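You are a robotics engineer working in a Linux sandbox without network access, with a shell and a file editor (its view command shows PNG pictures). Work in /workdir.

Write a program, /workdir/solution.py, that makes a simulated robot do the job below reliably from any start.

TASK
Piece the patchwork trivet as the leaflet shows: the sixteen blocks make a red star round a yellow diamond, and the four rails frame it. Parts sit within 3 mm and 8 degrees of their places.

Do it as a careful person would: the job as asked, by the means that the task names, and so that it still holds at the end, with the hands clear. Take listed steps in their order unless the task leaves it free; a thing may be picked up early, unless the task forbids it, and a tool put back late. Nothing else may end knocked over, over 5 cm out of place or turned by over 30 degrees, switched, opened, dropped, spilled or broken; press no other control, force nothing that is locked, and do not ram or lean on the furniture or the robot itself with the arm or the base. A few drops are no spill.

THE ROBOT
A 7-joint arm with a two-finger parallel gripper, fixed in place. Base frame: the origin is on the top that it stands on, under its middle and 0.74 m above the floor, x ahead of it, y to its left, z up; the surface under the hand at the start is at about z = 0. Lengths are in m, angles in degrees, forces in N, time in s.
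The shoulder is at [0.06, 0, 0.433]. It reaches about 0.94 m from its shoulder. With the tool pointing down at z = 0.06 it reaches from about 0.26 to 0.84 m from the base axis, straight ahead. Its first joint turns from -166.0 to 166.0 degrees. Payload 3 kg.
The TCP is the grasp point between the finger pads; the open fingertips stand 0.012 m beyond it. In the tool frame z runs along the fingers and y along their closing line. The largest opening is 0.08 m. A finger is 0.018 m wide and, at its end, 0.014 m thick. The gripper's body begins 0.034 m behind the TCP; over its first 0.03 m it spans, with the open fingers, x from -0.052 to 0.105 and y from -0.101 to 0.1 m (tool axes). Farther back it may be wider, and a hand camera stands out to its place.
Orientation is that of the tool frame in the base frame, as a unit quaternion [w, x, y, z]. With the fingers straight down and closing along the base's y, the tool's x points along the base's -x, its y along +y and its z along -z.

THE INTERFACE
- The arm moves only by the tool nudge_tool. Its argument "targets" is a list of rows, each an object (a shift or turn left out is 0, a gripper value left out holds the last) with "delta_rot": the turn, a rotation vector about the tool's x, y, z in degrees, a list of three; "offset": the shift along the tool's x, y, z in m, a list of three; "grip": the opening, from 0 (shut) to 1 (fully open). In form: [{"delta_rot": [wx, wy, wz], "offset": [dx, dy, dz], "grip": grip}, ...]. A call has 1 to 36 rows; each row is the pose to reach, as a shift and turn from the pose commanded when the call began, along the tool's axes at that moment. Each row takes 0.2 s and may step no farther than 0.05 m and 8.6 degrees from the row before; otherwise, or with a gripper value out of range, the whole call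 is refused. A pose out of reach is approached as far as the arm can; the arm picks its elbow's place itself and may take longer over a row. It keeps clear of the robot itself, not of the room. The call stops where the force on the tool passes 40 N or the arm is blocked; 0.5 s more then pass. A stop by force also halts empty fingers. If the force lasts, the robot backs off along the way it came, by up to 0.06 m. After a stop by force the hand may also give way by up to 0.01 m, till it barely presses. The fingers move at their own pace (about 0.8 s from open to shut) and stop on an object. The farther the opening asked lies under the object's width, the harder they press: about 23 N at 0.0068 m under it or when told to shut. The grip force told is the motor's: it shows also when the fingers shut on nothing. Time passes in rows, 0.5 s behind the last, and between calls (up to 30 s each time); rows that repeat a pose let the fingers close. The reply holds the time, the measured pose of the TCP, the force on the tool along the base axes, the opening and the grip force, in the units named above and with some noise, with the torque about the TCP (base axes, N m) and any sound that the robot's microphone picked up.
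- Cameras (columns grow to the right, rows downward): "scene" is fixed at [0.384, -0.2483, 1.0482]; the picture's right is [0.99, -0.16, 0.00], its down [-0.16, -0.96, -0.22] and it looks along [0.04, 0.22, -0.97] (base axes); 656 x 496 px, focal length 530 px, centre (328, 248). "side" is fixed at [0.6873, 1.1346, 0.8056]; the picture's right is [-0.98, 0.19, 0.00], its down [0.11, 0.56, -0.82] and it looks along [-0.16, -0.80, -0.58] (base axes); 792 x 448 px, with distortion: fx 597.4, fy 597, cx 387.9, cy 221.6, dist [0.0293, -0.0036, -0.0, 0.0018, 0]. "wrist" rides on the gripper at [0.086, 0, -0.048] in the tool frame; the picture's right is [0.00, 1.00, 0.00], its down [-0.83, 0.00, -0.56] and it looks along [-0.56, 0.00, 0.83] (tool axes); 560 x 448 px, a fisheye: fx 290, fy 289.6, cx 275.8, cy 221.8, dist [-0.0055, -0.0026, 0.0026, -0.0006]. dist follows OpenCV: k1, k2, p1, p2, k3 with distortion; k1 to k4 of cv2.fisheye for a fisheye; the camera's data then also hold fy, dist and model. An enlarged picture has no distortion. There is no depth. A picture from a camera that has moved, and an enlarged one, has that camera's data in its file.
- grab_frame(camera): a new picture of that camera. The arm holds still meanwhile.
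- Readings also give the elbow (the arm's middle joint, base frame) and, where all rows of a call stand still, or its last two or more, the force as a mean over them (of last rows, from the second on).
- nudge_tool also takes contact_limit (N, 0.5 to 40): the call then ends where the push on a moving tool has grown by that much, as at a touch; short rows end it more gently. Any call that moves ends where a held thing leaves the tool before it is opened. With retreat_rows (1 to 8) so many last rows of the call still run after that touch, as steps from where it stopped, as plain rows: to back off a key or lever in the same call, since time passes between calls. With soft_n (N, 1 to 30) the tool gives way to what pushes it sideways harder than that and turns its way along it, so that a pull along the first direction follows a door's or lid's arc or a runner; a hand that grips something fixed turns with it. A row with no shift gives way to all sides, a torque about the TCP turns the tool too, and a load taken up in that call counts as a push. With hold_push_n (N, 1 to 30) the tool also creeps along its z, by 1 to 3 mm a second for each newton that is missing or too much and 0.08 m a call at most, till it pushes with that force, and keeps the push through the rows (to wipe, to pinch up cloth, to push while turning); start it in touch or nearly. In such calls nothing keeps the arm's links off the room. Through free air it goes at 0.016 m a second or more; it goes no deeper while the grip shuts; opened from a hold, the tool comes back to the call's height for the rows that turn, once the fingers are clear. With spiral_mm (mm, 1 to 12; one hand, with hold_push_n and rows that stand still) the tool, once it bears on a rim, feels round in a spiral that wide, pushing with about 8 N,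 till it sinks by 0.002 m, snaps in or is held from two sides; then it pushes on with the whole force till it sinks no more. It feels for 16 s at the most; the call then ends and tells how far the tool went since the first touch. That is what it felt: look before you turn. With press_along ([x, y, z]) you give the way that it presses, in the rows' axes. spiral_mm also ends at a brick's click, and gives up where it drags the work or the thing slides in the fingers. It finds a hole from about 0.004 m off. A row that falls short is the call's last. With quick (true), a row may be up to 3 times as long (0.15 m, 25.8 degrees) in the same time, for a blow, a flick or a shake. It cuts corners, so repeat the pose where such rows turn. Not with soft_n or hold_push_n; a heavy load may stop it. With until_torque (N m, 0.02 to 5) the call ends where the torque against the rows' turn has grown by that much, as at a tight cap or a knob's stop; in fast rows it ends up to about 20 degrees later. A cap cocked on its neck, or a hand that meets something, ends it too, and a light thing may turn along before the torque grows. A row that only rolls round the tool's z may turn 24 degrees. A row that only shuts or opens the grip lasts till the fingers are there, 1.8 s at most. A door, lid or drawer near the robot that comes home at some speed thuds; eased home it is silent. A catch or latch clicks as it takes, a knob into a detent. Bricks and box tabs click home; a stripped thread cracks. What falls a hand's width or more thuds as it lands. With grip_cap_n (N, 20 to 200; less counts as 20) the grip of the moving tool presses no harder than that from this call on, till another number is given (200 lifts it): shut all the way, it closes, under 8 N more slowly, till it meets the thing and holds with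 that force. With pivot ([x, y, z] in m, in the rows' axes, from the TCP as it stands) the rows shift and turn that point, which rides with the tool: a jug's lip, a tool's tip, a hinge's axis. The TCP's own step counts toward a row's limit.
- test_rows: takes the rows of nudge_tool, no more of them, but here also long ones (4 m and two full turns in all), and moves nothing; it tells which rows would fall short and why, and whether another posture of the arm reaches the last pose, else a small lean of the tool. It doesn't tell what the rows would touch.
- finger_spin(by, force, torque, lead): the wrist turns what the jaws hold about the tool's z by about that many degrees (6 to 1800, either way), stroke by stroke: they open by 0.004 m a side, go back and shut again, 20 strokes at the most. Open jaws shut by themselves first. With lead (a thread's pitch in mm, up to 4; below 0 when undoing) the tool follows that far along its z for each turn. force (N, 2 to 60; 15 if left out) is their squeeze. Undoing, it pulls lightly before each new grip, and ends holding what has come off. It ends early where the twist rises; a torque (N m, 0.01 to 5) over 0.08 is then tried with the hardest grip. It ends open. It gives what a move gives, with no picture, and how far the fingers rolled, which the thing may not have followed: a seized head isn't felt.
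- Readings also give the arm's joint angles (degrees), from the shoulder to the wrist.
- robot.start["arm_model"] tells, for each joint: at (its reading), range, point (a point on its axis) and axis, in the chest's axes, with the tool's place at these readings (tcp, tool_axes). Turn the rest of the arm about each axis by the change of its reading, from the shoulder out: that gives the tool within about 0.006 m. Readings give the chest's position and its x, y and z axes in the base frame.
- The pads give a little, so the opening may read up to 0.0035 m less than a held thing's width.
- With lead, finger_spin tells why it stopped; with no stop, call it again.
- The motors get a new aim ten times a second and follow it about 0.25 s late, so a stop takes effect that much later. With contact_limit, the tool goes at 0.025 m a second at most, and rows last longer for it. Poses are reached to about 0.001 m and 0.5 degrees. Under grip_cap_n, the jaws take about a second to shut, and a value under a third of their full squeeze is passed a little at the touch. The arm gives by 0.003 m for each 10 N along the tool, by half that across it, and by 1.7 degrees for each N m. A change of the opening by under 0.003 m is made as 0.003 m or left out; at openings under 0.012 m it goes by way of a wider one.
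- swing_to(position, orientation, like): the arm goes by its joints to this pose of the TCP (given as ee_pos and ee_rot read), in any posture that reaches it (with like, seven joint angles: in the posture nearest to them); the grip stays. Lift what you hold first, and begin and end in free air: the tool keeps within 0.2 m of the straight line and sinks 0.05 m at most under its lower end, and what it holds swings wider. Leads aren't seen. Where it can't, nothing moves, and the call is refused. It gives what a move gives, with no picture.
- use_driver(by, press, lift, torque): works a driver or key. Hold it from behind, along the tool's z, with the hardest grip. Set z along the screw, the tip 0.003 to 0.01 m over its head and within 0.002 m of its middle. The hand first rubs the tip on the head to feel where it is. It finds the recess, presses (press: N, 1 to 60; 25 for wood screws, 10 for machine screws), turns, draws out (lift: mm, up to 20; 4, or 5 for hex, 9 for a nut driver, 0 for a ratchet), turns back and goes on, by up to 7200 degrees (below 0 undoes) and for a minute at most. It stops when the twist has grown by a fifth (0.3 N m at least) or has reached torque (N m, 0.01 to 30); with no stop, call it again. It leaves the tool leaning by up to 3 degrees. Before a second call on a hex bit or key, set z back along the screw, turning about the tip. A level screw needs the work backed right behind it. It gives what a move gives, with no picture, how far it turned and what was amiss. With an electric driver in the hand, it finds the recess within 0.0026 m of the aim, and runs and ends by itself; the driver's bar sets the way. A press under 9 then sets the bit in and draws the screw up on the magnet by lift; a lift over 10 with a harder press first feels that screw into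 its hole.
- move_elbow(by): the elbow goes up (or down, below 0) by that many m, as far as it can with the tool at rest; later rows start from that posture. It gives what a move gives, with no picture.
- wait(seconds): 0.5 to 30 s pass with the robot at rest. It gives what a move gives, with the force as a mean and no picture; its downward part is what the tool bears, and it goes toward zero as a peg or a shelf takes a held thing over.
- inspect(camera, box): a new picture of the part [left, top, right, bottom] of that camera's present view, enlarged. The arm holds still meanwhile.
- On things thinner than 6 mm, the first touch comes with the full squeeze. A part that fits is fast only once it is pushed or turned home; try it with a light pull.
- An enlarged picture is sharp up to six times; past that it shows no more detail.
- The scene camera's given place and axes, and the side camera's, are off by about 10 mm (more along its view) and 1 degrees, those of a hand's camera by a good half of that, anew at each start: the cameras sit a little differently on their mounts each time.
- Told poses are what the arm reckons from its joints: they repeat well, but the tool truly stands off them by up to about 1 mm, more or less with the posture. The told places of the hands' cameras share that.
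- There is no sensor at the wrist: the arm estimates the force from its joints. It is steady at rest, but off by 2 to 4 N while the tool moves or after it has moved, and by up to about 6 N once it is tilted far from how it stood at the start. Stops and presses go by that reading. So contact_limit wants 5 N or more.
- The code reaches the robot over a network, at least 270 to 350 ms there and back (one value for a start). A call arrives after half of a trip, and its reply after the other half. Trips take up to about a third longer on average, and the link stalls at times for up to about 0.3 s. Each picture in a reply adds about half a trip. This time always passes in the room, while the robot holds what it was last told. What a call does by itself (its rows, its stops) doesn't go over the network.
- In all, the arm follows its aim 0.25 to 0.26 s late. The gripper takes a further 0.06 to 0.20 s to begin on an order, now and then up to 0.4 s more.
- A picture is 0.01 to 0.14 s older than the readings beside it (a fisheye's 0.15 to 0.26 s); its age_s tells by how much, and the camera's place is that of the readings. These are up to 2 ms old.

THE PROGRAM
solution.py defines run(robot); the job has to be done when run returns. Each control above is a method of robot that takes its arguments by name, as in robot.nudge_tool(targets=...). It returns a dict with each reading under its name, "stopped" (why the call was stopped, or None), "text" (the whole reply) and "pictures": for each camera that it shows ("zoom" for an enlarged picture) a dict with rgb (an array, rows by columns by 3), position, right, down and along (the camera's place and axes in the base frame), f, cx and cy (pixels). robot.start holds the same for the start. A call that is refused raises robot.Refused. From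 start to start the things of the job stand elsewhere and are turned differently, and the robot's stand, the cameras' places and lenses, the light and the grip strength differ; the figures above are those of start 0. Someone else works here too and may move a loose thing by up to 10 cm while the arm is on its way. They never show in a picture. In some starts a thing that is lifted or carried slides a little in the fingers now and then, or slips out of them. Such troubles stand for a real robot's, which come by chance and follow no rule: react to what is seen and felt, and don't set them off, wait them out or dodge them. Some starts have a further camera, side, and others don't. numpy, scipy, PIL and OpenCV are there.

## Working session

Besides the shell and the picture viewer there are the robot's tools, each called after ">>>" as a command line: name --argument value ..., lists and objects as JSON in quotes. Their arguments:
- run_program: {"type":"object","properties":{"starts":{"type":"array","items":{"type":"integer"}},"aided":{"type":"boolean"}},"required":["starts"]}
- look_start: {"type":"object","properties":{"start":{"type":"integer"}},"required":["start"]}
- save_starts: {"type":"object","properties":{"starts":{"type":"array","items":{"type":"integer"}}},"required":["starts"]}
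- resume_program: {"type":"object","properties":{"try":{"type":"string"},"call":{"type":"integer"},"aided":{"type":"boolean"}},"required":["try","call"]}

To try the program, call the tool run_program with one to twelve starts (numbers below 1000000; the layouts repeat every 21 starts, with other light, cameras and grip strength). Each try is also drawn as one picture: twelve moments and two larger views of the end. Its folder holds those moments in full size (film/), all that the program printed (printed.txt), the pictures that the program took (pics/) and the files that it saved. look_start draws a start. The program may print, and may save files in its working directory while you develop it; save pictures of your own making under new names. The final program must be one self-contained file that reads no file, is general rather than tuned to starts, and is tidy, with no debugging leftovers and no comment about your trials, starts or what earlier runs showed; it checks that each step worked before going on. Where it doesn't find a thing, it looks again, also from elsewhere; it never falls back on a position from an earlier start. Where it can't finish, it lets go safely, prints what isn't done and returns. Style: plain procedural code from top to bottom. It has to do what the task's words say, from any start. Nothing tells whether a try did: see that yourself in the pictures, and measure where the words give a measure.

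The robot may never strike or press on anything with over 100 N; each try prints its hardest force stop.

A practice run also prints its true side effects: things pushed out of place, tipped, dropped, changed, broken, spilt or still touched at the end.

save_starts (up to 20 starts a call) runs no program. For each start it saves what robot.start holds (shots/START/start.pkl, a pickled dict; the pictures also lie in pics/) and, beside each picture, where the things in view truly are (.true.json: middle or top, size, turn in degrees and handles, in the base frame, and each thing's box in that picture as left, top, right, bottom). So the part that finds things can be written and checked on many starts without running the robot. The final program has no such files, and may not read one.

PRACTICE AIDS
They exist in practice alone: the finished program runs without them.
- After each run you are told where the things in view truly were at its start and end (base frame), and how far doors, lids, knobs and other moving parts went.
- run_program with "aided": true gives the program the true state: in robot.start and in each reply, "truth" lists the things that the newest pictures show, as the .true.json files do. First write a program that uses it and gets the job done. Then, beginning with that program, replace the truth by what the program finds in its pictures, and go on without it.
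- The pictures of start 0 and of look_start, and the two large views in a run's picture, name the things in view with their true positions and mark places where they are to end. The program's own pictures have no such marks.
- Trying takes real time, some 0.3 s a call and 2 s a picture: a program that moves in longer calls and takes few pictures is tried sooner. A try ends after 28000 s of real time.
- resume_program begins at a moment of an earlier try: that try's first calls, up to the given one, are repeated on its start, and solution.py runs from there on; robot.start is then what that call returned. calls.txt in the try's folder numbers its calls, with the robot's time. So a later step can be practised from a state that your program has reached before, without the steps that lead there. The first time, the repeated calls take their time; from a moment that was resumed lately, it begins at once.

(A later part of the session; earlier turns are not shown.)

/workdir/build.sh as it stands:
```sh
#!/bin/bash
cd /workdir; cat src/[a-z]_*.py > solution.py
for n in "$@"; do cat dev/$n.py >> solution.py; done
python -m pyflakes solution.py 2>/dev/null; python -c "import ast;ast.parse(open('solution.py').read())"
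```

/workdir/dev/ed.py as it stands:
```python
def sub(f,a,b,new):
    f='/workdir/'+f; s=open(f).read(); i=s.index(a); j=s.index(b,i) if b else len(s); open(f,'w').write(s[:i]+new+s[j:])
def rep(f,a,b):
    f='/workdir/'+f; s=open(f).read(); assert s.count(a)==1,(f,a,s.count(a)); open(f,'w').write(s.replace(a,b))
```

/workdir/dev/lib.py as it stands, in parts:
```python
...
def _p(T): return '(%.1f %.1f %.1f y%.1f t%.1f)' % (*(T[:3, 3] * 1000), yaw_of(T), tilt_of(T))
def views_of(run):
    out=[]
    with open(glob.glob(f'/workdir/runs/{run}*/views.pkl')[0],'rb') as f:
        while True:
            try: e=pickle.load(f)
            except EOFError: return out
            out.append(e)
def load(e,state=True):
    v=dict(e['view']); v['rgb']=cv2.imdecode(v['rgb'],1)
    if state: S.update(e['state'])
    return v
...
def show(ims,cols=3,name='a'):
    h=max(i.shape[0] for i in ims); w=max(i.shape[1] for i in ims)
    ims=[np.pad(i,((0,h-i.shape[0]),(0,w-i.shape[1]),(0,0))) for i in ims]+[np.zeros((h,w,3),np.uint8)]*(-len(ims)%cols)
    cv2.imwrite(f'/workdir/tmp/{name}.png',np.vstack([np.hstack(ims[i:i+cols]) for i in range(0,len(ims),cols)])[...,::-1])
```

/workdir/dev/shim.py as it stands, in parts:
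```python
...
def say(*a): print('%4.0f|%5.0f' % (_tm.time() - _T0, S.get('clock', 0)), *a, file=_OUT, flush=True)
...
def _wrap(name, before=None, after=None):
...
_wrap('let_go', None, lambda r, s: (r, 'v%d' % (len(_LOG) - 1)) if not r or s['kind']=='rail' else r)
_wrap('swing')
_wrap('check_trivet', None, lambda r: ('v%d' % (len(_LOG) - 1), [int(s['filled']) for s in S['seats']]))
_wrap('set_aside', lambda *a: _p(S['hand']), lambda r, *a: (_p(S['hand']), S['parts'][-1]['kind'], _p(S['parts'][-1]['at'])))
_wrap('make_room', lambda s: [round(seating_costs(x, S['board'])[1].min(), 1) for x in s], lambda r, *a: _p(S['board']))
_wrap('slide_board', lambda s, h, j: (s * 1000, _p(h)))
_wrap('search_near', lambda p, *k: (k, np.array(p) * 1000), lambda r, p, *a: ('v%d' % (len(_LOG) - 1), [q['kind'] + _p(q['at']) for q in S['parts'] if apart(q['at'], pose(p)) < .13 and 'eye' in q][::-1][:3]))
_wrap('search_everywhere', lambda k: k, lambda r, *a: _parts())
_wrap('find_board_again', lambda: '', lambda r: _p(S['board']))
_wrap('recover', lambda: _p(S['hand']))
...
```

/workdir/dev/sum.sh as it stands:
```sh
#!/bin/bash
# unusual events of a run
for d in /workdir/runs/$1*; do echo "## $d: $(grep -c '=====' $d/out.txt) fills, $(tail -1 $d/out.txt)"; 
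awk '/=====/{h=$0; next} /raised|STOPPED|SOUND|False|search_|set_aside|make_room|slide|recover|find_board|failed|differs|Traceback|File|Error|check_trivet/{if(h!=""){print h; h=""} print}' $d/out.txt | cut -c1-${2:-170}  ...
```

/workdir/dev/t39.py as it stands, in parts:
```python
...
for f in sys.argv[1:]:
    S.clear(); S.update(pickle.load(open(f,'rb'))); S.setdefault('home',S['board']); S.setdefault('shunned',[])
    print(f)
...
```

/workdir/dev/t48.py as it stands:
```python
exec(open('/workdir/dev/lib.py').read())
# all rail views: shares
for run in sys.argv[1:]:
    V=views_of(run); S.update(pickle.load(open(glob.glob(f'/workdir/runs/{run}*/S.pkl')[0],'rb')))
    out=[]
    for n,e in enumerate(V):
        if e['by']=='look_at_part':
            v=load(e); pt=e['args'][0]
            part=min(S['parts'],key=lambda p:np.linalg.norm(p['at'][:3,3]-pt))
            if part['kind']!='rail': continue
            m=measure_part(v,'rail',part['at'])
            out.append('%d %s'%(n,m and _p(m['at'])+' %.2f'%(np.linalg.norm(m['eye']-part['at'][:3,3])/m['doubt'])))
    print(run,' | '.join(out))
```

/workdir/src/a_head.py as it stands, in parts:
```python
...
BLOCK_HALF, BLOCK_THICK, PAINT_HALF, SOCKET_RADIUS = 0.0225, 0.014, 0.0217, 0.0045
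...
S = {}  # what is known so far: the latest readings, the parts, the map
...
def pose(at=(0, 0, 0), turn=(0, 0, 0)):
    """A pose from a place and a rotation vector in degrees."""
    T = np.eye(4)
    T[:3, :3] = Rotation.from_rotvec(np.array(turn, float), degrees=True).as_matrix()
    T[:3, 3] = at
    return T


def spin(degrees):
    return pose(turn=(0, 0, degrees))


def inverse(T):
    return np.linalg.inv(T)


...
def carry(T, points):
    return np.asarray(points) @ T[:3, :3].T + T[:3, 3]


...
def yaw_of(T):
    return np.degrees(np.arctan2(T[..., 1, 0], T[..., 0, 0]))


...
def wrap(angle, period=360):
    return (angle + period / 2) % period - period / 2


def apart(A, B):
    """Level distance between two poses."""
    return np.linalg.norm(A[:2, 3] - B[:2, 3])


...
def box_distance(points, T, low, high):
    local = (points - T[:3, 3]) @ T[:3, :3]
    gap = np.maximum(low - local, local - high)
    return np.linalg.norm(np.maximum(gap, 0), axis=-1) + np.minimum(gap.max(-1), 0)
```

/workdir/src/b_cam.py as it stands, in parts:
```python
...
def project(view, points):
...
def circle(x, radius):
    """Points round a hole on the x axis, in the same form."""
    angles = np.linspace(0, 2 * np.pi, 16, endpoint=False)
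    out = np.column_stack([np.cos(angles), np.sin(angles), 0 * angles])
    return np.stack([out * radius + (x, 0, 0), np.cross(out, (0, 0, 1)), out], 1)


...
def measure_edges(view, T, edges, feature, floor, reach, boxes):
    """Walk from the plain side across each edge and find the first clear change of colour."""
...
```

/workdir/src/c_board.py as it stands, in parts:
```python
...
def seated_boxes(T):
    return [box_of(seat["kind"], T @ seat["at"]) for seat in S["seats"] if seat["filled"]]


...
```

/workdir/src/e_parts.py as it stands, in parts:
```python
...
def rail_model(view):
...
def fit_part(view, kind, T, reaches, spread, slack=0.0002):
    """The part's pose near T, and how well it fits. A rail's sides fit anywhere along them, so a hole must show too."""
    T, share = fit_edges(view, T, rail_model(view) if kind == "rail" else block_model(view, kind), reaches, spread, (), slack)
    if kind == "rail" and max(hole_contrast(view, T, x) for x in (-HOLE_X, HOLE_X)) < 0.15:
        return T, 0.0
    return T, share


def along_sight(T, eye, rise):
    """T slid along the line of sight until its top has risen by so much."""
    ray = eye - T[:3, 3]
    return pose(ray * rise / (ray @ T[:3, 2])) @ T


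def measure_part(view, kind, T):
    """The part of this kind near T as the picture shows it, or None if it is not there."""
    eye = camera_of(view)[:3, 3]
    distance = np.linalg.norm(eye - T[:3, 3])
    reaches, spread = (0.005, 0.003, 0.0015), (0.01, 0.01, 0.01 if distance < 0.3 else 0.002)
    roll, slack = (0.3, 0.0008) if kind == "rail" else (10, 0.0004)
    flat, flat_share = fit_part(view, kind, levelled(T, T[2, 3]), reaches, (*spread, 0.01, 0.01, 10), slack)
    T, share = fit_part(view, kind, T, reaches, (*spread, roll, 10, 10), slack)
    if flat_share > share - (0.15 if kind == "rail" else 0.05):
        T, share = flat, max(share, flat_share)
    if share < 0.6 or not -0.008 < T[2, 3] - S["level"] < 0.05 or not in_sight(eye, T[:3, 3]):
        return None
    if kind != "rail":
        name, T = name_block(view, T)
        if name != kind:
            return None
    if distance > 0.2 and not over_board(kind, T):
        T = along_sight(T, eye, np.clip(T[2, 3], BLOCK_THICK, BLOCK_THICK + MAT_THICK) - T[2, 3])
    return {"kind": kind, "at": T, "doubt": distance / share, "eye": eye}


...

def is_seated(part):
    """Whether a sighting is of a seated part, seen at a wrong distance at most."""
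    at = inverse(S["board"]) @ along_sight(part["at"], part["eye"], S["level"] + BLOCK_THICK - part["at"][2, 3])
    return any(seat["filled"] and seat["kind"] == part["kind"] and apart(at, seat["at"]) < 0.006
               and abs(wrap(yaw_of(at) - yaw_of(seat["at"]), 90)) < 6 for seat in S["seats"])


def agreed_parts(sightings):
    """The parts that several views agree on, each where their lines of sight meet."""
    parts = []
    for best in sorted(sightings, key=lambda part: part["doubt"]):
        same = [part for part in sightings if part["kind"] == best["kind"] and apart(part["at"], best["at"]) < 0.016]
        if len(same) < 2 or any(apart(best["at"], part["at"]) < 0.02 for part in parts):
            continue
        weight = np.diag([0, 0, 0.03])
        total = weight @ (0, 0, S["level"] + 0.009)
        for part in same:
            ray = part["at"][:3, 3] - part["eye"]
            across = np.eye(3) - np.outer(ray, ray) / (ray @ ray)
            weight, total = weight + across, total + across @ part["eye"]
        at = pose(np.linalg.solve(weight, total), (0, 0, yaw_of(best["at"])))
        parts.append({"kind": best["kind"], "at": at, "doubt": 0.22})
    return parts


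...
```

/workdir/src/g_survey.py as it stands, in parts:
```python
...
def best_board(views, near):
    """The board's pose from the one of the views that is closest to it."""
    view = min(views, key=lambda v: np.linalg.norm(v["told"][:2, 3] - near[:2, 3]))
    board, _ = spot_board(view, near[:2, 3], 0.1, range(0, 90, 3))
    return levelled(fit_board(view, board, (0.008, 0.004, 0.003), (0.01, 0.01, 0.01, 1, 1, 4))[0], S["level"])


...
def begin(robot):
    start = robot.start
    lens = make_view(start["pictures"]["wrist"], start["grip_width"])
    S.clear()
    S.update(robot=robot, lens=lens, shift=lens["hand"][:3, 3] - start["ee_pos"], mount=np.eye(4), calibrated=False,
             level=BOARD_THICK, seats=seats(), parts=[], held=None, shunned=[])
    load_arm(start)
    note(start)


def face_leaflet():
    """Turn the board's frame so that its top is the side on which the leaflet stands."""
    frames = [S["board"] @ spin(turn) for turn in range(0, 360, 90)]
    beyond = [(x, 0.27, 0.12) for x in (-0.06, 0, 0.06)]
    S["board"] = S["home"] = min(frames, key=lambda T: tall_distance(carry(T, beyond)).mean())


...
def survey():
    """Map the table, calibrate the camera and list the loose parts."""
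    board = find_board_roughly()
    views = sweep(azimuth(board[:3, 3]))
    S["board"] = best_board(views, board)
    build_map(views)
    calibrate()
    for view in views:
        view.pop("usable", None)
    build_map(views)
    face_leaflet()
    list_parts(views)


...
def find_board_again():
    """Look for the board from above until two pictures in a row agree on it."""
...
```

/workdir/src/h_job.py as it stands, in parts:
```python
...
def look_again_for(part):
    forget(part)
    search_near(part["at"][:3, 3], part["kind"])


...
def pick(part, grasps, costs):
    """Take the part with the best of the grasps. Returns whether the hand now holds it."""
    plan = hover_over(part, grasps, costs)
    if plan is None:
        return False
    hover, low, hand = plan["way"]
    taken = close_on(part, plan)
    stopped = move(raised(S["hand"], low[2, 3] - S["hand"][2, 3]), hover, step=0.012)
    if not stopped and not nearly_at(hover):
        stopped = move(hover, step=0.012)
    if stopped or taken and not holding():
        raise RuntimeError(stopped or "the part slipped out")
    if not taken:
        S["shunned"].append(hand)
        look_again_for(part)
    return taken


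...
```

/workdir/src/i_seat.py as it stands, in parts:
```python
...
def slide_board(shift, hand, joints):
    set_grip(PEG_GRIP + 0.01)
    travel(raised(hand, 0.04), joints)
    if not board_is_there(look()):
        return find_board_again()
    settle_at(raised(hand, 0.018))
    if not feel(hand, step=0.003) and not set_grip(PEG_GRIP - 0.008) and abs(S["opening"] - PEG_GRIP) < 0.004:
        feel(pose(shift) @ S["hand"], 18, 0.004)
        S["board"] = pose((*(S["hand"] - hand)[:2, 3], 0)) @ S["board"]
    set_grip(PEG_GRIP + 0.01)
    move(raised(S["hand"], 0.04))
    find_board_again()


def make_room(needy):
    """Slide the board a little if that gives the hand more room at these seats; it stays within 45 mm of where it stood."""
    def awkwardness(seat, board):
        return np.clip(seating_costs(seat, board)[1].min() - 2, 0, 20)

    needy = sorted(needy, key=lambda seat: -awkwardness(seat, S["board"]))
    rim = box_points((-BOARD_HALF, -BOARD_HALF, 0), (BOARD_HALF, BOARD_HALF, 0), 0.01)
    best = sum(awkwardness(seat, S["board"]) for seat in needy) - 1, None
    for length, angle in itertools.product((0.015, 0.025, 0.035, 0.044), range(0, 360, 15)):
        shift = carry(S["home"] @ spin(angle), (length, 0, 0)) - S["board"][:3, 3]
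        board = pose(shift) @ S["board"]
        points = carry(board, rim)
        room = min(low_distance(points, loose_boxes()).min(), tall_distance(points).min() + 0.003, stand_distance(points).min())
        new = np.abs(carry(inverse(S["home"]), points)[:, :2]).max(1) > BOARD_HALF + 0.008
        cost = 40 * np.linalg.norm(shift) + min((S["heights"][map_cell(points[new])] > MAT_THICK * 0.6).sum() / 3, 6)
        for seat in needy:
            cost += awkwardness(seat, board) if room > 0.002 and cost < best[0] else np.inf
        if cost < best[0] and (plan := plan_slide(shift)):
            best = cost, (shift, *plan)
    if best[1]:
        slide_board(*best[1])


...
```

```bash
cd /workdir && cat > dev/t47.py <<'E'
exec(open('/workdir/dev/lib.py').read())
ims=[]
for run,n,T in (('016_start0',79,pose((.3706,.2690,.0140),(0,0,60.3))),('016_start0',125,pose((.3457,.3416,.014),(0,0,60.3))),('017_start25',89,None)):
    V=views_of(run); S.update(pickle.load(open(f'/workdir/runs/{run}/S.pkl','rb')))
    v=load(V[n]); pt=V[n]['args'][0]
    if T is None: T=min(S['parts'],key=lambda p:np.linalg.norm(p['at'][:3,3]-pt))['at']
    T,s=fit_part(v,'rail',T,(0.005,0.003,0.0015),(0.01,0.01,0.0005,0.01,0.01,10),0.0008); print(_p(T),s)
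    im=cv2.resize(v['rgb'][20:340,210:350],None,fx=3,fy=3,interpolation=cv2.INTER_CUBIC)
    for e,f,fl in rail_model(v)(T):
        seen,found,goal,normal=measure_edges(v,T,e,f,fl,0.0015,())
        for P,c in ((project(v,carry(T,e[seen,0])),(0,255,0)),(goal[seen&found],(255,0,255))):
            for u in P: cv2.circle(im,(int((u[0]-210+.5)*3),int((u[1]-20+.5)*3)),1,c,-1)
    ims.append(im)
show(ims,3)
E
python dev/t47.py
```

```text
(370.3 268.6 14.4 y60.2 t0.0) 0.6710526315789473
(346.3 342.4 14.4 y60.2 t0.0) 0.6052631578947368
(442.4 246.0 13.4 y29.5 t0.0) 0.0
```

View /workdir/tmp/a.png

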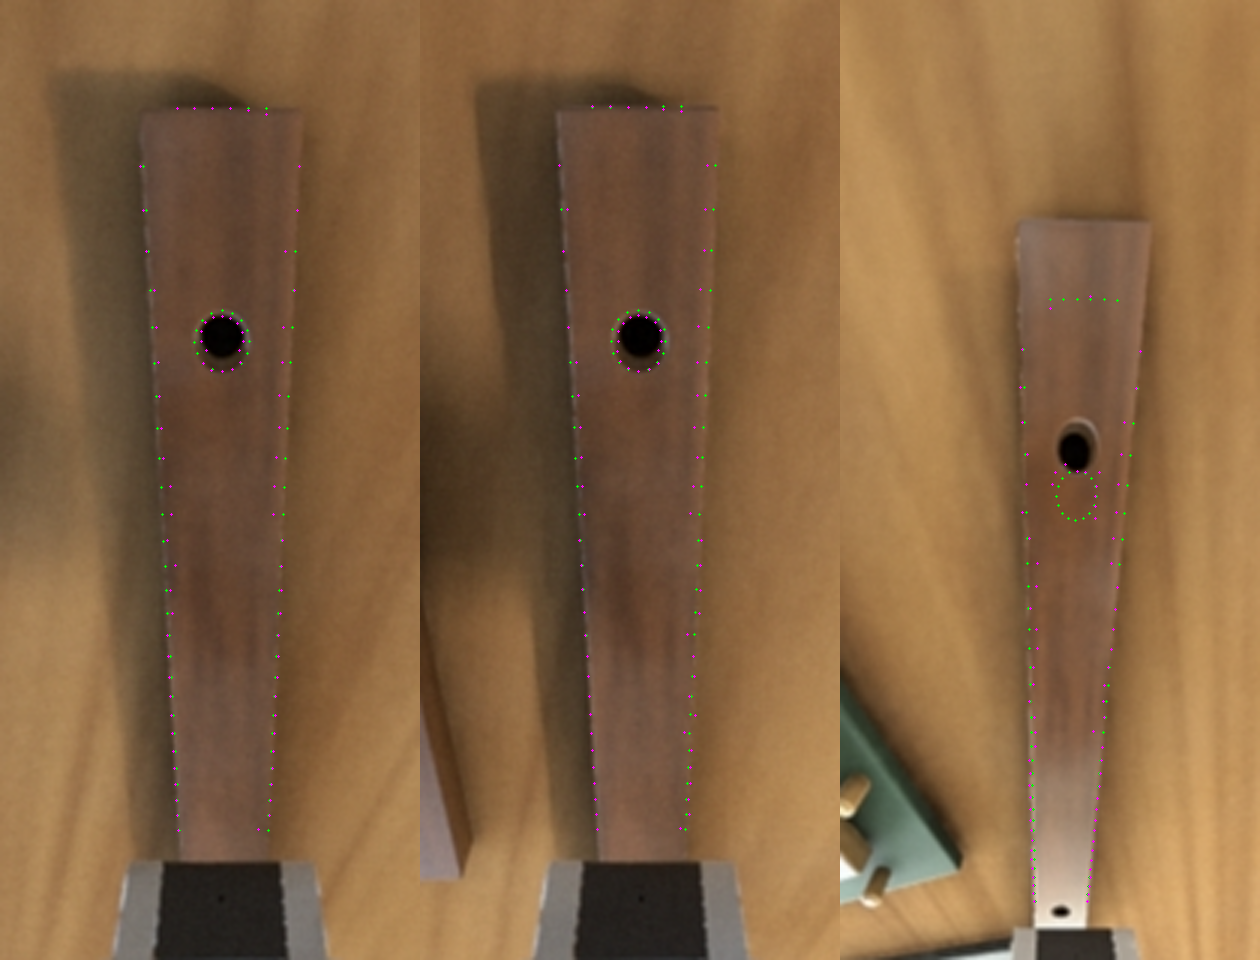

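```bash
cd /workdir && python - <<'E'
exec(open('dev/ed.py').read())
rep('src/e_parts.py','(0.3, 0.0008) if','(0.3, 0.0011) if')
rep('src/g_survey.py','S["board"] = S["home"] = min(','S["board"] = min(')
rep('src/g_survey.py','S["board"] = best_board(views, board)','S["board"] = S["board as mapped"] = best_board(views, board)')
rep('src/g_survey.py','held=None, shunned=[])','held=None, shunned=[], slid=np.zeros(3))')
rep('src/i_seat.py','''        S["board"] = pose((*(S["hand"] - hand)[:2, 3], 0)) @ S["board"]
''','''        moved = (S["hand"] - hand)[:3, 3] * (1, 1, 0)
        S.update(board=pose(moved) @ S["board"], slid=S["slid"] + moved)
''')
rep('src/i_seat.py','shift = carry(S["home"] @ spin(angle), (length, 0, 0)) - S["board"][:3, 3]','shift = carry(spin(yaw_of(S["board"]) + angle), (length, 0, 0)) - S["slid"]')
rep('src/i_seat.py','inverse(S["home"])','inverse(S["board as mapped"])')
rep('src/i_seat.py','it stays within 45 mm of where it stood."""','by 45 mm at most in all."""')
rep('src/i_seat.py','at these seats; by','at these seats, by')
rep('src/h_job.py','''        S["shunned"].append(hand)
        look_again_for(part)''','''        S["shunned"].append(hand)
        find_board_again()
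        look_again_for(part)''')
rep('dev/shim.py',"_wrap('swing')","""_wrap('swing')
_wrap('sink_swaying', lambda h, r: (round(h * 1000, 1), r), lambda r, *a: (r and 'MISS', _p(S['hand']), S['force']))
_wrap('solve_mount', None, lambda r, *a: (len(a[0]), round(r[2] * 1000, 2)))
_feel = feel
def feel(goal, *a, **k):
    r = _feel(goal, *a, **k)
    if r and _tb.extract_stack()[-2].name in ('lower_onto_seat', 'slide_board'): say('MISS', _p(goal), _p(S['hand']), S['force'])
    return r""")
rep('dev/sum.sh','/raised|','/MISS|raised|')
rep('dev/t39.py',"S.setdefault('home',S['board'])","S.setdefault('board as mapped',S['board']); S.setdefault('slid',np.zeros(3))")
E
./build.sh shim; python dev/t48.py 016_start0 016_start7 017_start25 020_start49 | tr '|' '\n' | grep None | paste -s; python dev/t38.py 016_start0 016_start7 020_start49 | cut -c1-200 | tail -12;  python dev/t39.py runs/016_start7/S.pkl
```

```text
 89 None 
016_start0 14 6s {'cream': 4, 'red': 8, 'rail': 4, 'blue': 4} rail sightings [np.int64(9), np.int64(10), np.int64(10), np.int64(10)] least 4
016_start7 14 7s {'cream': 4, 'red': 8, 'rail': 4, 'blue': 4} rail sightings [np.int64(10), np.int64(9), np.int64(13), np.int64(12)] least 4
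   28 ['red(482.5 -74.5 40.4 y80.8 t0.0)']
   31 ['red(444.4 -131.7 38.1 y146.0 t11.8)']
   76 ['blue(412.4 -15.0 31.0 y44.3 t0.0)', 'red(441.2 17.2 34.9 y136.1 t0.0)', 'blue(414.5 -80.2 33.1 y-133.4 t0.0)', 'red(378.3 14.3 37.5 y-43.5 t0.0)', 'cream(418.5 -143.8 30.7 y46.5 t0.0)', 'cream
   78 ['blue(412.3 -14.9 30.7 y44.6 t0.0)', 'blue(414.2 -80.0 33.4 y-133.4 t0.0)', 'cream(418.8 -144.4 29.3 y46.5 t0.0)', 'cream(318.2 -52.8 28.3 y47.8 t0.0)', 'cream(410.2 47.6 29.2 y47.4 t0.0)', 're
020_start49 14 7s {'cream': 4, 'red': 8, 'rail': 4, 'blue': 4} rail sightings [np.int64(10), np.int64(8), np.int64(12), np.int64(10)] least 4
   26 ['blue(282.3 -170.8 21.4 y-130.9 t5.1)']
   116 ['red(425.0 1.5 21.9 y-75.4 t13.1)']
runs/016_start7/S.pkl
[1.  0.8 0.8 0.8 0.  0.8 0.9 1.  0.  1.  1.2 1.3 0.4 1.2 1.4 2.2 inf 0.8 2.2 1.2]
  slide [-18.8  29.5   0. ] in board [ -9.1 -33.8   0. ] (-83.7 -94.9 16.0 y66.3 t0.0) [  11.6   29.9    0.   157.4    0.    -7.2 -102.2]
   [1.8 0.8 2.3 1.4] 3.2190144062042236
```

```bash
cd /workdir && python - <<'E'
exec(open('dev/ed.py').read())
sub('src/e_parts.py','def is_seated','def agreed_parts','''def is_seated(part):
    """Whether a sighting is of a seated part, seen at a wrong distance at most, or of a pattern that seated parts make."""
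    if any(box_distance(part["at"][:3, 3], *box) < 0.004 and apart(part["at"], box[0]) < 0.024 for box in seated_boxes(S["board"])):
        return True
    at = inverse(S["board"]) @ along_sight(part["at"], part["eye"], S["level"] + BLOCK_THICK - part["at"][2, 3])
    return any(seat["filled"] and seat["kind"] == part["kind"] and apart(at, seat["at"]) < 0.006
               and abs(wrap(yaw_of(at) - yaw_of(seat["at"]), 90)) < 6 for seat in S["seats"])


''')
rep('src/e_parts.py',' < 0.004 and apart(part["at"], box[0]) < 0.024 for box',' < 0.004 for box')
E
./build.sh shim
```

```text
(no output)
```

>>> run_program --starts '[41,26,23,32]'

```text
start 41: the program ran to its end; ended at 1156 s after 720 calls; force stops 0; side effects: none; picture: runs/021_start41/film.png
truly, at the start (base frame, m): trivet backboard middle [0.312, 0.314, 0.013], turned -84.0 degrees; cream quilt block middle [0.347, 0.7, 0.015], turned 179.0 degrees; red and cream quilt block middle [0.091, 0.637, 0.007], turned 97.0 degrees; red and cream quilt block middle [0.272, 0.7, 0.015], turned -180.0 degrees; cream quilt block middle [0.272, 0.53, 0.015], turned -87.0 degrees; red and cream quilt block middle [0.45, 0.604, 0.015], turned -73.0 degrees; blue and yellow quilt block middle [0.245, 0.125, 0.015], turned 3.0 degrees; blue and yellow quilt block middle [0.445, 0.703, 0.015], turned 73.0 degrees; red and cream quilt block middle [0.272, 0.615, 0.015], turned 91.0 degrees; red and cream quilt block middle [0.347, 0.615, 0.015], turned 87.0 degrees; blue and yellow quilt block middle [0.321, 0.147, 0.015], turned 99.0 degrees; blue and yellow quilt block middle [0.17, 0.125, 0.015], turned 2.0 degrees; red and cream quilt block middle [0.413, 0.539, 0.015], turned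 -178.0 degrees; cream quilt block middle [0.395, 0.125, 0.015], turned 180.0 degrees; red and cream quilt block middle [0.341, 0.514, 0.015], turned 139.0 degrees; red and cream quilt block middle [0.178, 0.72, 0.015], turned 69.0 degrees
truly, at the end (base frame, m): trivet backboard middle [0.304, 0.326, 0.013], turned -85.0 degrees; cream quilt block middle [0.241, 0.25, 0.018], turned -85.0 degrees; red and cream quilt block middle [0.274, 0.392, 0.018], turned 4.0 degrees; red and cream quilt block middle [0.233, 0.342, 0.018], turned -177.0 degrees; cream quilt block middle [0.228, 0.388, 0.018], turned 95.0 degrees; red and cream quilt block middle [0.288, 0.255, 0.018], turned -85.0 degrees; blue and yellow quilt block middle [0.279, 0.346, 0.018], turned -85.0 degrees; blue and yellow quilt block middle [0.283, 0.301, 0.018], turned 5.0 degrees; red and cream quilt block middle [0.333, 0.258, 0.018], turned -174.0 degrees; red and cream quilt block middle [0.321, 0.397, 0.018], turned 96.0 degrees; blue and yellow quilt block middle [0.324, 0.351, 0.018], turned -175.0 degrees; blue and yellow quilt block middle [0.329, 0.305, 0.018], turned 95.0 degrees; red and cream quilt block middle [0.374, 0.309, 0.018], turned 5.0 degrees; cream quilt block middle [0.366, 0.401, 0.018], turned -85.0 degrees; red and cream quilt block middle [0.37, 0.355, 0.018], turned -85.0 degrees; red and cream quilt block middle [0.237, 0.296, 0.018], turned 94.0 degrees
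Trouble with a red part: the held thing left the tool; the commanded pose is now the measured one
Trouble with a rail part: the held thing left the tool; the commanded pose is now the measured one
Trouble with a rail part: stopped in row 5: the held thing left the tool; the commanded pose is now the measured one
The trivet is pieced.

start 26: the program ran to its end; ended at 1189 s after 711 calls; force stops 1, the hardest at 49 N; side effects: none; picture: runs/021_start26/film.png
truly, at the start (base frame, m): trivet backboard middle [0.263, 0.216, 0.013], turned -173.0 degrees; cream quilt block middle [0.348, 0.6, 0.015], turned 179.0 degrees; red and cream quilt block middle [0.031, 0.431, 0.007], turned 50.0 degrees; red and cream quilt block middle [0.273, 0.6, 0.015], turned -180.0 degrees; cream quilt block middle [0.273, 0.43, 0.015], turned -87.0 degrees; red and cream quilt block middle [0.423, 0.515, 0.015], turned 1.0 degrees; blue and yellow quilt block middle [0.264, 0.01, 0.015], turned 6.0 degrees; blue and yellow quilt block middle [0.431, 0.63, 0.015], turned 96.0 degrees; red and cream quilt block middle [0.276, 0.541, 0.015], turned 92.0 degrees; red and cream quilt block middle [0.348, 0.515, 0.015], turned 87.0 degrees; blue and yellow quilt block middle [0.339, 0.014, 0.015], turned 93.0 degrees; blue and yellow quilt block middle [0.199, 0.005, 0.015], turned 0.0 degrees; red and cream quilt block middle [0.423, 0.43, 0.015], turned -179.0 degrees; cream quilt block middle [0.414, 0.017, 0.015], turned -177.0 degrees; red and cream quilt block middle [0.337, 0.393, 0.015], turned 4.0 degrees; red and cream quilt block middle [0.153, 0.62, 0.013], turned -103.0 degrees
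truly, at the end (base frame, m): trivet backboard middle [0.263, 0.23, 0.013], turned -172.0 degrees; cream quilt block middle [0.204, 0.152, 0.018], turned -83.0 degrees; red and cream quilt block middle [0.294, 0.164, 0.018], turned -173.0 degrees; red and cream quilt block middle [0.25, 0.158, 0.018], turned -83.0 degrees; cream quilt block middle [0.323, 0.307, 0.018], turned -82.0 degrees; red and cream quilt block middle [0.192, 0.243, 0.018], turned -172.0 degrees; blue and yellow quilt block middle [0.237, 0.25, 0.018], turned -83.0 degrees; blue and yellow quilt block middle [0.243, 0.203, 0.018], turned 8.0 degrees; red and cream quilt block middle [0.231, 0.295, 0.018], turned 6.0 degrees; red and cream quilt block middle [0.277, 0.301, 0.018], turned 97.0 degrees; blue and yellow quilt block middle [0.282, 0.255, 0.018], turned -173.0 degrees; blue and yellow quilt block middle [0.289, 0.209, 0.018], turned 98.0 degrees; red and cream quilt block middle [0.334, 0.216, 0.018], turned 8.0 degrees; cream quilt block middle [0.34, 0.171, 0.018], turned -172.0 degrees; red and cream quilt block middle [0.329, 0.261, 0.018], turned -82.0 degrees; red and cream quilt block middle [0.197, 0.197, 0.018], turned 97.0 degrees
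Trouble with a rail part: the hand has no room at the seat
Trouble with a rail part: the hand has no room at the seat
Trouble with a rail part: the hand has no room at the seat
Trouble with a rail part: the hand has no room at the seat
Trouble with a rail part: the hand has no room at the seat
Trouble with a rail part: the hand has no room at the seat
Trouble with a rail part: the hand has no room at the seat
Trouble with a rail part: the hand has no room at the seat
Trouble with a rail part: the hand has no room at the seat
Trouble with a rail part: the hand has no room at the seat
Trouble with a rail part: the hand has no room at the seat
Trouble with a rail part: the hand has no room at the seat
Trouble with a rail part: the hand has no room at the seat
Trouble with a rail part: the hand has no room at the seat
Trouble with a rail part: the hand has no room at the seat
Trouble with a rail part: the hand has no room at the seat
Trouble with a rail part: the hand has no room at the seat
Trouble with a rail part: the hand has no room at the seat
Not done: no part at seats 19 (rail)

start 23: the program ran to its end; ended at 1153 s after 703 calls; force stops 0; side effects: none; picture: runs/021_start23/film.png
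truly, at the start (base frame, m): trivet backboard middle [0.396, -0.026, 0.013], turned -137.0 degrees; cream quilt block middle [0.735, 0.211, 0.015], turned 77.0 degrees; red and cream quilt block middle [0.358, 0.271, 0.007], turned -139.0 degrees; red and cream quilt block middle [0.663, 0.27, 0.015], turned 165.0 degrees; cream quilt block middle [0.508, 0.132, 0.015], turned 101.0 degrees; red and cream quilt block middle [0.681, 0.056, 0.015], turned -93.0 degrees; blue and yellow quilt block middle [0.225, -0.128, 0.015], turned 126.0 degrees; blue and yellow quilt block middle [0.776, 0.152, 0.015], turned 148.0 degrees; red and cream quilt block middle [0.608, 0.219, 0.015], turned 176.0 degrees; red and cream quilt block middle [0.645, 0.154, 0.015], turned 42.0 degrees; blue and yellow quilt block middle [0.289, -0.181, 0.015], turned 46.0 degrees; blue and yellow quilt block middle [0.181, -0.077, 0.015], turned -42.0 degrees; red and cream quilt block middle [0.619, 0.006, 0.015], turned 124.0 degrees; cream quilt block middle [0.37, -0.236, 0.015], turned -99.0 degrees; red and cream quilt block middle [0.576, 0.09, 0.015], turned 121.0 degrees; red and cream quilt block middle [0.461, 0.307, 0.007], turned -77.0 degrees
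truly, at the end (base frame, m): trivet backboard middle [0.396, -0.026, 0.013], turned -137.0 degrees; cream quilt block middle [0.298, -0.023, 0.018], turned -47.0 degrees; red and cream quilt block middle [0.426, -0.092, 0.018], turned -47.0 degrees; red and cream quilt block middle [0.333, 0.009, 0.018], turned 43.0 degrees; cream quilt block middle [0.494, -0.03, 0.018], turned 133.0 degrees; red and cream quilt block middle [0.462, 0.003, 0.018], turned 43.0 degrees; blue and yellow quilt block middle [0.364, -0.026, 0.018], turned -47.0 degrees; blue and yellow quilt block middle [0.398, 0.006, 0.018], turned -137.0 degrees; red and cream quilt block middle [0.33, -0.056, 0.018], turned -137.0 degrees; red and cream quilt block middle [0.432, 0.037, 0.018], turned -47.0 degrees; blue and yellow quilt block middle [0.429, -0.028, 0.018], turned 133.0 degrees; blue and yellow quilt block middle [0.395, -0.059, 0.018], turned 43.0 degrees; red and cream quilt block middle [0.361, -0.091, 0.018], turned 133.0 degrees; cream quilt block middle [0.392, -0.124, 0.018], turned -137.0 degrees; red and cream quilt block middle [0.46, -0.062, 0.018], turned -137.0 degrees; red and cream quilt block middle [0.366, 0.04, 0.018], turned 133.0 degrees
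Trouble with a cream part: the held thing left the tool; the commanded pose is now the measured one
Trouble with a cream part: the held thing left the tool; the commanded pose is now the measured one
The trivet is pieced.

start 32: the program ran to its end; ended at 944 s after 603 calls; force stops 0; side effects: none; picture: runs/021_start32/film.png
truly, at the start (base frame, m): trivet backboard middle [0.483, 0.061, 0.013], turned -137.0 degrees; cream quilt block middle [0.822, 0.278, 0.015], turned 135.0 degrees; red and cream quilt block middle [0.68, 0.405, 0.015], turned 85.0 degrees; red and cream quilt block middle [0.745, 0.353, 0.015], turned 109.0 degrees; cream quilt block middle [0.603, 0.217, 0.015], turned -132.0 degrees; red and cream quilt block middle [0.783, 0.182, 0.015], turned -32.0 degrees; blue and yellow quilt block middle [0.321, -0.067, 0.015], turned -42.0 degrees; blue and yellow quilt block middle [0.867, 0.222, 0.015], turned 50.0 degrees; red and cream quilt block middle [0.644, 0.268, 0.015], turned 113.0 degrees; red and cream quilt block middle [0.716, 0.224, 0.015], turned 42.0 degrees; blue and yellow quilt block middle [0.393, -0.098, 0.015], turned 143.0 degrees; blue and yellow quilt block middle [0.268, -0.014, 0.015], turned -42.0 degrees; red and cream quilt block middle [0.709, 0.111, 0.015], turned 136.0 degrees; cream quilt block middle [0.411, -0.171, 0.015], turned -52.0 degrees; red and cream quilt block middle [0.632, 0.148, 0.015], turned 17.0 degrees; red and cream quilt block middle [0.451, 0.454, 0.007], turned 15.0 degrees
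truly, at the end (base frame, m): trivet backboard middle [0.483, 0.061, 0.013], turned -137.0 degrees; cream quilt block middle [0.386, 0.065, 0.018], turned 132.0 degrees; red and cream quilt block middle [0.453, 0.127, 0.018], turned 133.0 degrees; red and cream quilt block middle [0.419, 0.097, 0.018], turned 42.0 degrees; cream quilt block middle [0.581, 0.057, 0.018], turned -137.0 degrees; red and cream quilt block middle [0.518, 0.125, 0.018], turned -47.0 degrees; blue and yellow quilt block middle [0.482, 0.029, 0.018], turned 42.0 degrees; blue and yellow quilt block middle [0.451, 0.063, 0.018], turned -47.0 degrees; red and cream quilt block middle [0.55, 0.091, 0.018], turned 43.0 degrees; red and cream quilt block middle [0.448, -0.003, 0.018], turned 133.0 degrees; blue and yellow quilt block middle [0.516, 0.06, 0.018], turned 133.0 degrees; blue and yellow quilt block middle [0.484, 0.094, 0.018], turned -137.0 degrees; red and cream quilt block middle [0.514, -0.005, 0.018], turned -47.0 degrees; cream quilt block middle [0.486, 0.16, 0.018], turned 43.0 degrees; red and cream quilt block middle [0.547, 0.026, 0.018], turned -137.0 degrees; red and cream quilt block middle [0.417, 0.031, 0.018], turned -137.0 degrees
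Trouble with a blue part: the held thing left the tool; the commanded pose is now the measured one
The trivet is pieced.
```

```bash
cd /workdir; dev/sum.sh 021_start26 190 45 | grep -v "recover\|fetch raised"; dev/sum.sh 021_start41 170 60
```

```text
## /workdir/runs/021_start26: 22 fills, 1154| 1189 END
  69|   89 find_board_again 
  75|   97 find_board_again -> (264.9 215.3 11.5 y7.0 t0.0)
  87|   97 fill ('=========', 0, 'cream')
 109|  128 set_aside (275.8 6.3 66.6 y179.6 t40.1)
 120|  141 set_aside -> ('(97.9 377.7 75.6 y-119.8 t39.7)', 'blue', '(90.2 365.1 14.6 y-119.9 t0.0)')
 337|  386 fill ('=========', 7, 'red')
 343|  395 close_on -> (False, '(34.4 429.8 16.3 y-130.5 t1.1)')
 344|  397 find_board_again 
 349|  402 find_board_again -> (265.2 215.4 11.5 y-83.1 t0.0)
 349|  402 search_near (('red',), array([ 34.4, 429.8,  16.3]))
 352|  406 search_near -> ('v47', ['red(113.0 481.1 16.0 y-135.4 t3.1)'])
 352|  406 pick -> (False, 0.0, '(35.9 430.2 189.0 y-89.9 t20.0)', None)
 422|  487 fill ('=========', 9, 'blue')
 440|  511 swing raised Refused('it found no way there; nothing moved')
 464|  537 fill ('=========', 10, 'blue')
 497|  578 STOPPED stopped in row 5: the force on the tool passed its limit at 49 N (the readings are from after the stop); the commanded pose is now the measured one (243.5 189.8 39.3 y-172
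 532|  620 fill ('=========', 12, 'cream')
 556|  648 MISS (190.9 275.4 38.5 y-173.1 t1.1) (190.7 275.6 46.0 y-173.1 t1.1) [0.4, 0.6, -0.4]
 575|  661 sink_swaying -> ('MISS', '(191.6 275.8 44.4 y-173.3 t1.3)', [0.6, 0.0, -0.9])
 577|  663 lower_onto_seat -> (False, '(191.8 275.9 66.9 y-173.3 t0.8)', '(-0.2 0.7 35.6 y179.9 t0.2)')
 577|  663 set_aside (191.8 275.9 66.9 y-173.3 t0.8)
 588|  675 set_aside -> ('(92.3 366.8 78.8 y-150.0 t0.7)', 'cream', '(89.8 364.9 17.5 y120.1 t0.0)')
 622|  709 MISS (192.4 275.4 38.5 y7.1 t1.3) (192.4 275.4 46.1 y7.2 t1.3) [0.8, 0.6, -0.3]
 638|  721 sink_swaying -> ('MISS', '(192.9 276.3 45.4 y7.5 t1.1)', [1.0, 0.4, 0.4])
 640|  722 lower_onto_seat -> (False, '(192.5 275.8 71.9 y6.9 t1.3)', '(-0.0 0.2 36.1 y-90.2 t0.3)')
 640|  722 set_aside (192.5 275.8 71.9 y6.9 t1.3)
 649|  733 set_aside -> ('(93.5 366.3 77.4 y30.1 t1.2)', 'cream', '(90.1 365.2 11.5 y-150.0 t0.0)')
 681|  765 fill ('=========', 13, 'red')
 681|  765 make_room [np.float64(5.2)]
 682|  765 make_room -> (265.2 215.2 11.5 y-83.1 t0.0)
 687|  771 look_at_part -> (False, 'v78', '(425.4 515.3 19.5 y-179.2 t0.0)', '0.22')
 687|  771 search_near (('red',), array([425.4, 515.3,  19.5]))
 690|  776 search_near -> ('v79', ['red(425.0 514.9 22.0 y-179.2 t0.0)', 'cream(350.3 600.8 21.1 y88.5 t0.0)'])
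 690|  776 pick -> (False, 0.0, '(425.5 516.0 189.0 y-119.9 t20.0)', None)
 690|  776 make_room [np.float64(5.2)]
 691|  776 make_room -> (265.2 215.2 11.5 y-83.1 t0.0)
 734|  817 fill ('=========', 14, 'red')
 734|  817 make_room [np.float64(5.4)]
 735|  817 make_room -> (265.1 214.8 11.5 y-83.1 t0.0)
 741|  824 look_at_part -> (False, 'v83', '(153.1 619.2 20.9 y77.0 t0.0)', '0.22')
 741|  824 search_near (('red',), array([153.1, 619.2,  20.9]))
 743|  827 search_near -> ('v84', ['red(153.1 619.0 21.9 y76.9 t11.5)'])
 743|  827 pick -> (False, 0.0, '(153.0 620.2 189.4 y-89.9 t20.1)', None)
 743|  827 make_room [np.float64(5.4)]
 744|  827 make_room -> (265.1 214.8 11.5 y-83.1 t0.0)
## /workdir/runs/021_start41: 20 fills, 1129| 1156 END
  63|   76 find_board_again 
  68|   81 find_board_again -> (310.8 315.6 11.5 y5.7 t0.0)
  76|   81 fill ('=========', 0, 'cream')
  98|  109 set_aside (208.3 171.6 68.1 y-177.7 t39.8)
 110|  121 set_aside -> ('(85.6 390.9 74.6 y-90.0 t39.8)', 'blue', '(85.6 389.8 14.2 y-90.0 t0.0)')
 326|  368 fill ('=========', 7, 'red')
 344|  390 STOPPED the held thing left the tool; the commanded pose is now the measured one (353.0 361.4 69.8 y-24.7 t0.5) [-1.2, 0.8, -0.5]
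 344|  390 swing raised RuntimeError('the held thing left the tool; the commanded pose is now the measured one')
 344|  390 travel failed the held thing left the tool; the commanded pose is now the measured one (341.0 249.4 68.1 y5.8 t0.0) [  42.   30.   -0.  153.   -0.   -4. -144.]
 344|  390 lower_onto_seat raised RuntimeError('the held thing left the tool; the commanded pose is now the measured one')
 344|  390 recover (353.0 361.4 69.8 y-24.7 t0.5)
 345|  391 search_near (('red',), array([352.2, 363. ,  69.7]))
 347|  392 search_near -> ('v47', ['red(351.5 365.7 38.9 y-26.0 t0.0)'])
 347|  392 find_board_again 
 352|  397 find_board_again -> (311.0 315.5 11.5 y-84.4 t0.0)
 375|  418 set_aside (351.6 365.4 96.8 y-25.9 t0.2)
 385|  429 set_aside -> ('(111.8 415.1 72.0 y-29.8 t0.3)', 'red', '(111.4 416.2 14.2 y-29.8 t0.0)')
 536|  612 fill ('=========', 12, 'cream')
 564|  643 MISS (239.7 377.3 38.5 y5.8 t1.0) (240.0 377.1 45.4 y5.8 t0.9) [-0.6, 0.0, 1.4]
 581|  656 sink_swaying -> ('MISS', '(240.9 378.0 45.2 y5.8 t0.7)', [-2.1, 0.0, 1.2])
 583|  657 lower_onto_seat -> (False, '(239.8 377.3 69.9 y5.8 t0.6)', '(0.2 -0.2 35.8 y-89.7 t0.2)')
 583|  657 set_aside (239.8 377.3 69.9 y5.8 t0.6)
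 595|  668 set_aside -> ('(113.2 418.5 75.6 y60.2 t0.9)', 'cream', '(111.1 415.5 12.4 y-120.2 t0.0)')
 697|  776 fill ('=========', 15, 'cream')
 731|  809 MISS (259.2 240.7 39.9 y5.7 t11.9) (258.9 241.9 47.1 y5.8 t11.8) [0.1, 0.4, 0.5]
 767|  832 fill ('=========', 16, 'rail')
 767|  832 make_room [np.float64(5.6), np.float64(0.8), np.float64(1.2), np.float64(1.0)]
 768|  832 slide_board (array([-8.7, 12.2,  0. ]), '(208.8 389.6 27.5 y161.8 t0.0)')
 797|  852 find_board_again 
 802|  858 find_board_again -> (302.2 326.8 11.5 y-84.6 t0.0)
 802|  858 make_room -> (302.2 326.8 11.5 y-84.6 t0.0)
 821|  879 STOPPED the held thing left the tool; the commanded pose is now the measured one (309.0 100.9 79.3 y-13.2 t2.0) [-0.7, -1.0, 0.1]
 821|  879 swing raised RuntimeError('the held thing left the tool; the commanded pose is now the measured one')
 821|  879 travel failed the held thing left the tool; the commanded pose is now the measured one (404.4 347.4 66.4 y-84.6 t0.0) [ 45.  37.  -0. 134.  -0.  10. -50.]
 821|  879 lower_onto_seat raised RuntimeError('the held thing left the tool; the commanded pose is now the measured one')
 821|  879 recover (309.0 100.9 79.3 y-13.2 t2.0)
 822|  881 search_near (('rail',), array([308.4, 100.1,  78.8]))
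 827|  886 search_near -> ('v91', ['rail(301.3 90.1 22.0 y-9.1 t0.0)', 'rail(281.1 9.3 22.7 y180.0 t0.0)'])
 886|  927 fill ('=========', 17, 'rail')
 892|  935 posture differs [   2.   30.    0.  159.    0.   -9. -178.] [   3.   30.   -6.  158.  -20.   -8. -162.]
 893|  935 look_at_part -> (False, 'v95', '(281.1 9.3 22.7 y180.0 t0.0)', '0.17')
 893|  935 search_near (('rail',), array([281.1,   9.3,  22.7]))
 897|  941 search_near -> ('v96', ['rail(280.9 9.1 22.0 y179.8 t0.0)', 'rail(281.3 -41.7 22.6 y-179.9 t0.0)'])
 897|  941 pick -> (False, 0.0, '(281.1 8.5 188.8 y89.8 t19.8)', None)
 951|  984 fill ('=========', 18, 'rail')
 965| 1004 STOPPED stopped in row 5: the held thing left the tool; the commanded pose is now the measured one (281.5 -42.0 72.8 y-0.2 t0.0) [0.0, 0.5, -1.5]
 965| 1004 pick raised RuntimeError('stopped in row 5: the held thing left the tool; the commanded pose is now the measured one')
 965| 1004 fetch raised RuntimeError('stopped in row 5: the held thing left the tool; the commanded pose is now the measured one')
 965| 1004 recover (281.5 -42.0 72.8 y-0.2 t0.0)
 966| 1005 search_near (('rail',), array([281.7, -42. ,  72.8]))
 969| 1008 search_near -> ('v101', ['rail(281.7 -45.8 22.0 y-2.3 t0.0)'])
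 975| 1016 look_at_part -> (False, 'v102', '(281.7 -45.8 22.0 y-2.3 t0.0)', '0.29')
 975| 1016 search_near (('rail',), array([281.7, -45.8,  22. ]))
 979| 1022 search_near -> ('v103', ['rail(281.9 -45.9 22.0 y-2.2 t0.0)'])
 979| 1022 pick -> (False, 0.0, '(281.3 -45.5 188.8 y59.7 t20.2)', None)
1022| 1061 sink_swaying -> ('MISS', '(203.1 285.5 43.6 y-84.9 t2.2)', [-2.3, -1.7, 2.9])
1060| 1085 fill ('=========', 19, 'rail')
1065| 1091 look_at_part -> (False, 'v109', '(281.9 -45.9 22.0 y-2.2 t0.0)', '0.29')
1065| 1091 search_near (('rail',), array([281.9, -45.9,  22. ]))
1069| 1097 search_near -> ('v110', ['rail(281.7 -46.0 22.0 y-2.3 t0.0)'])
```

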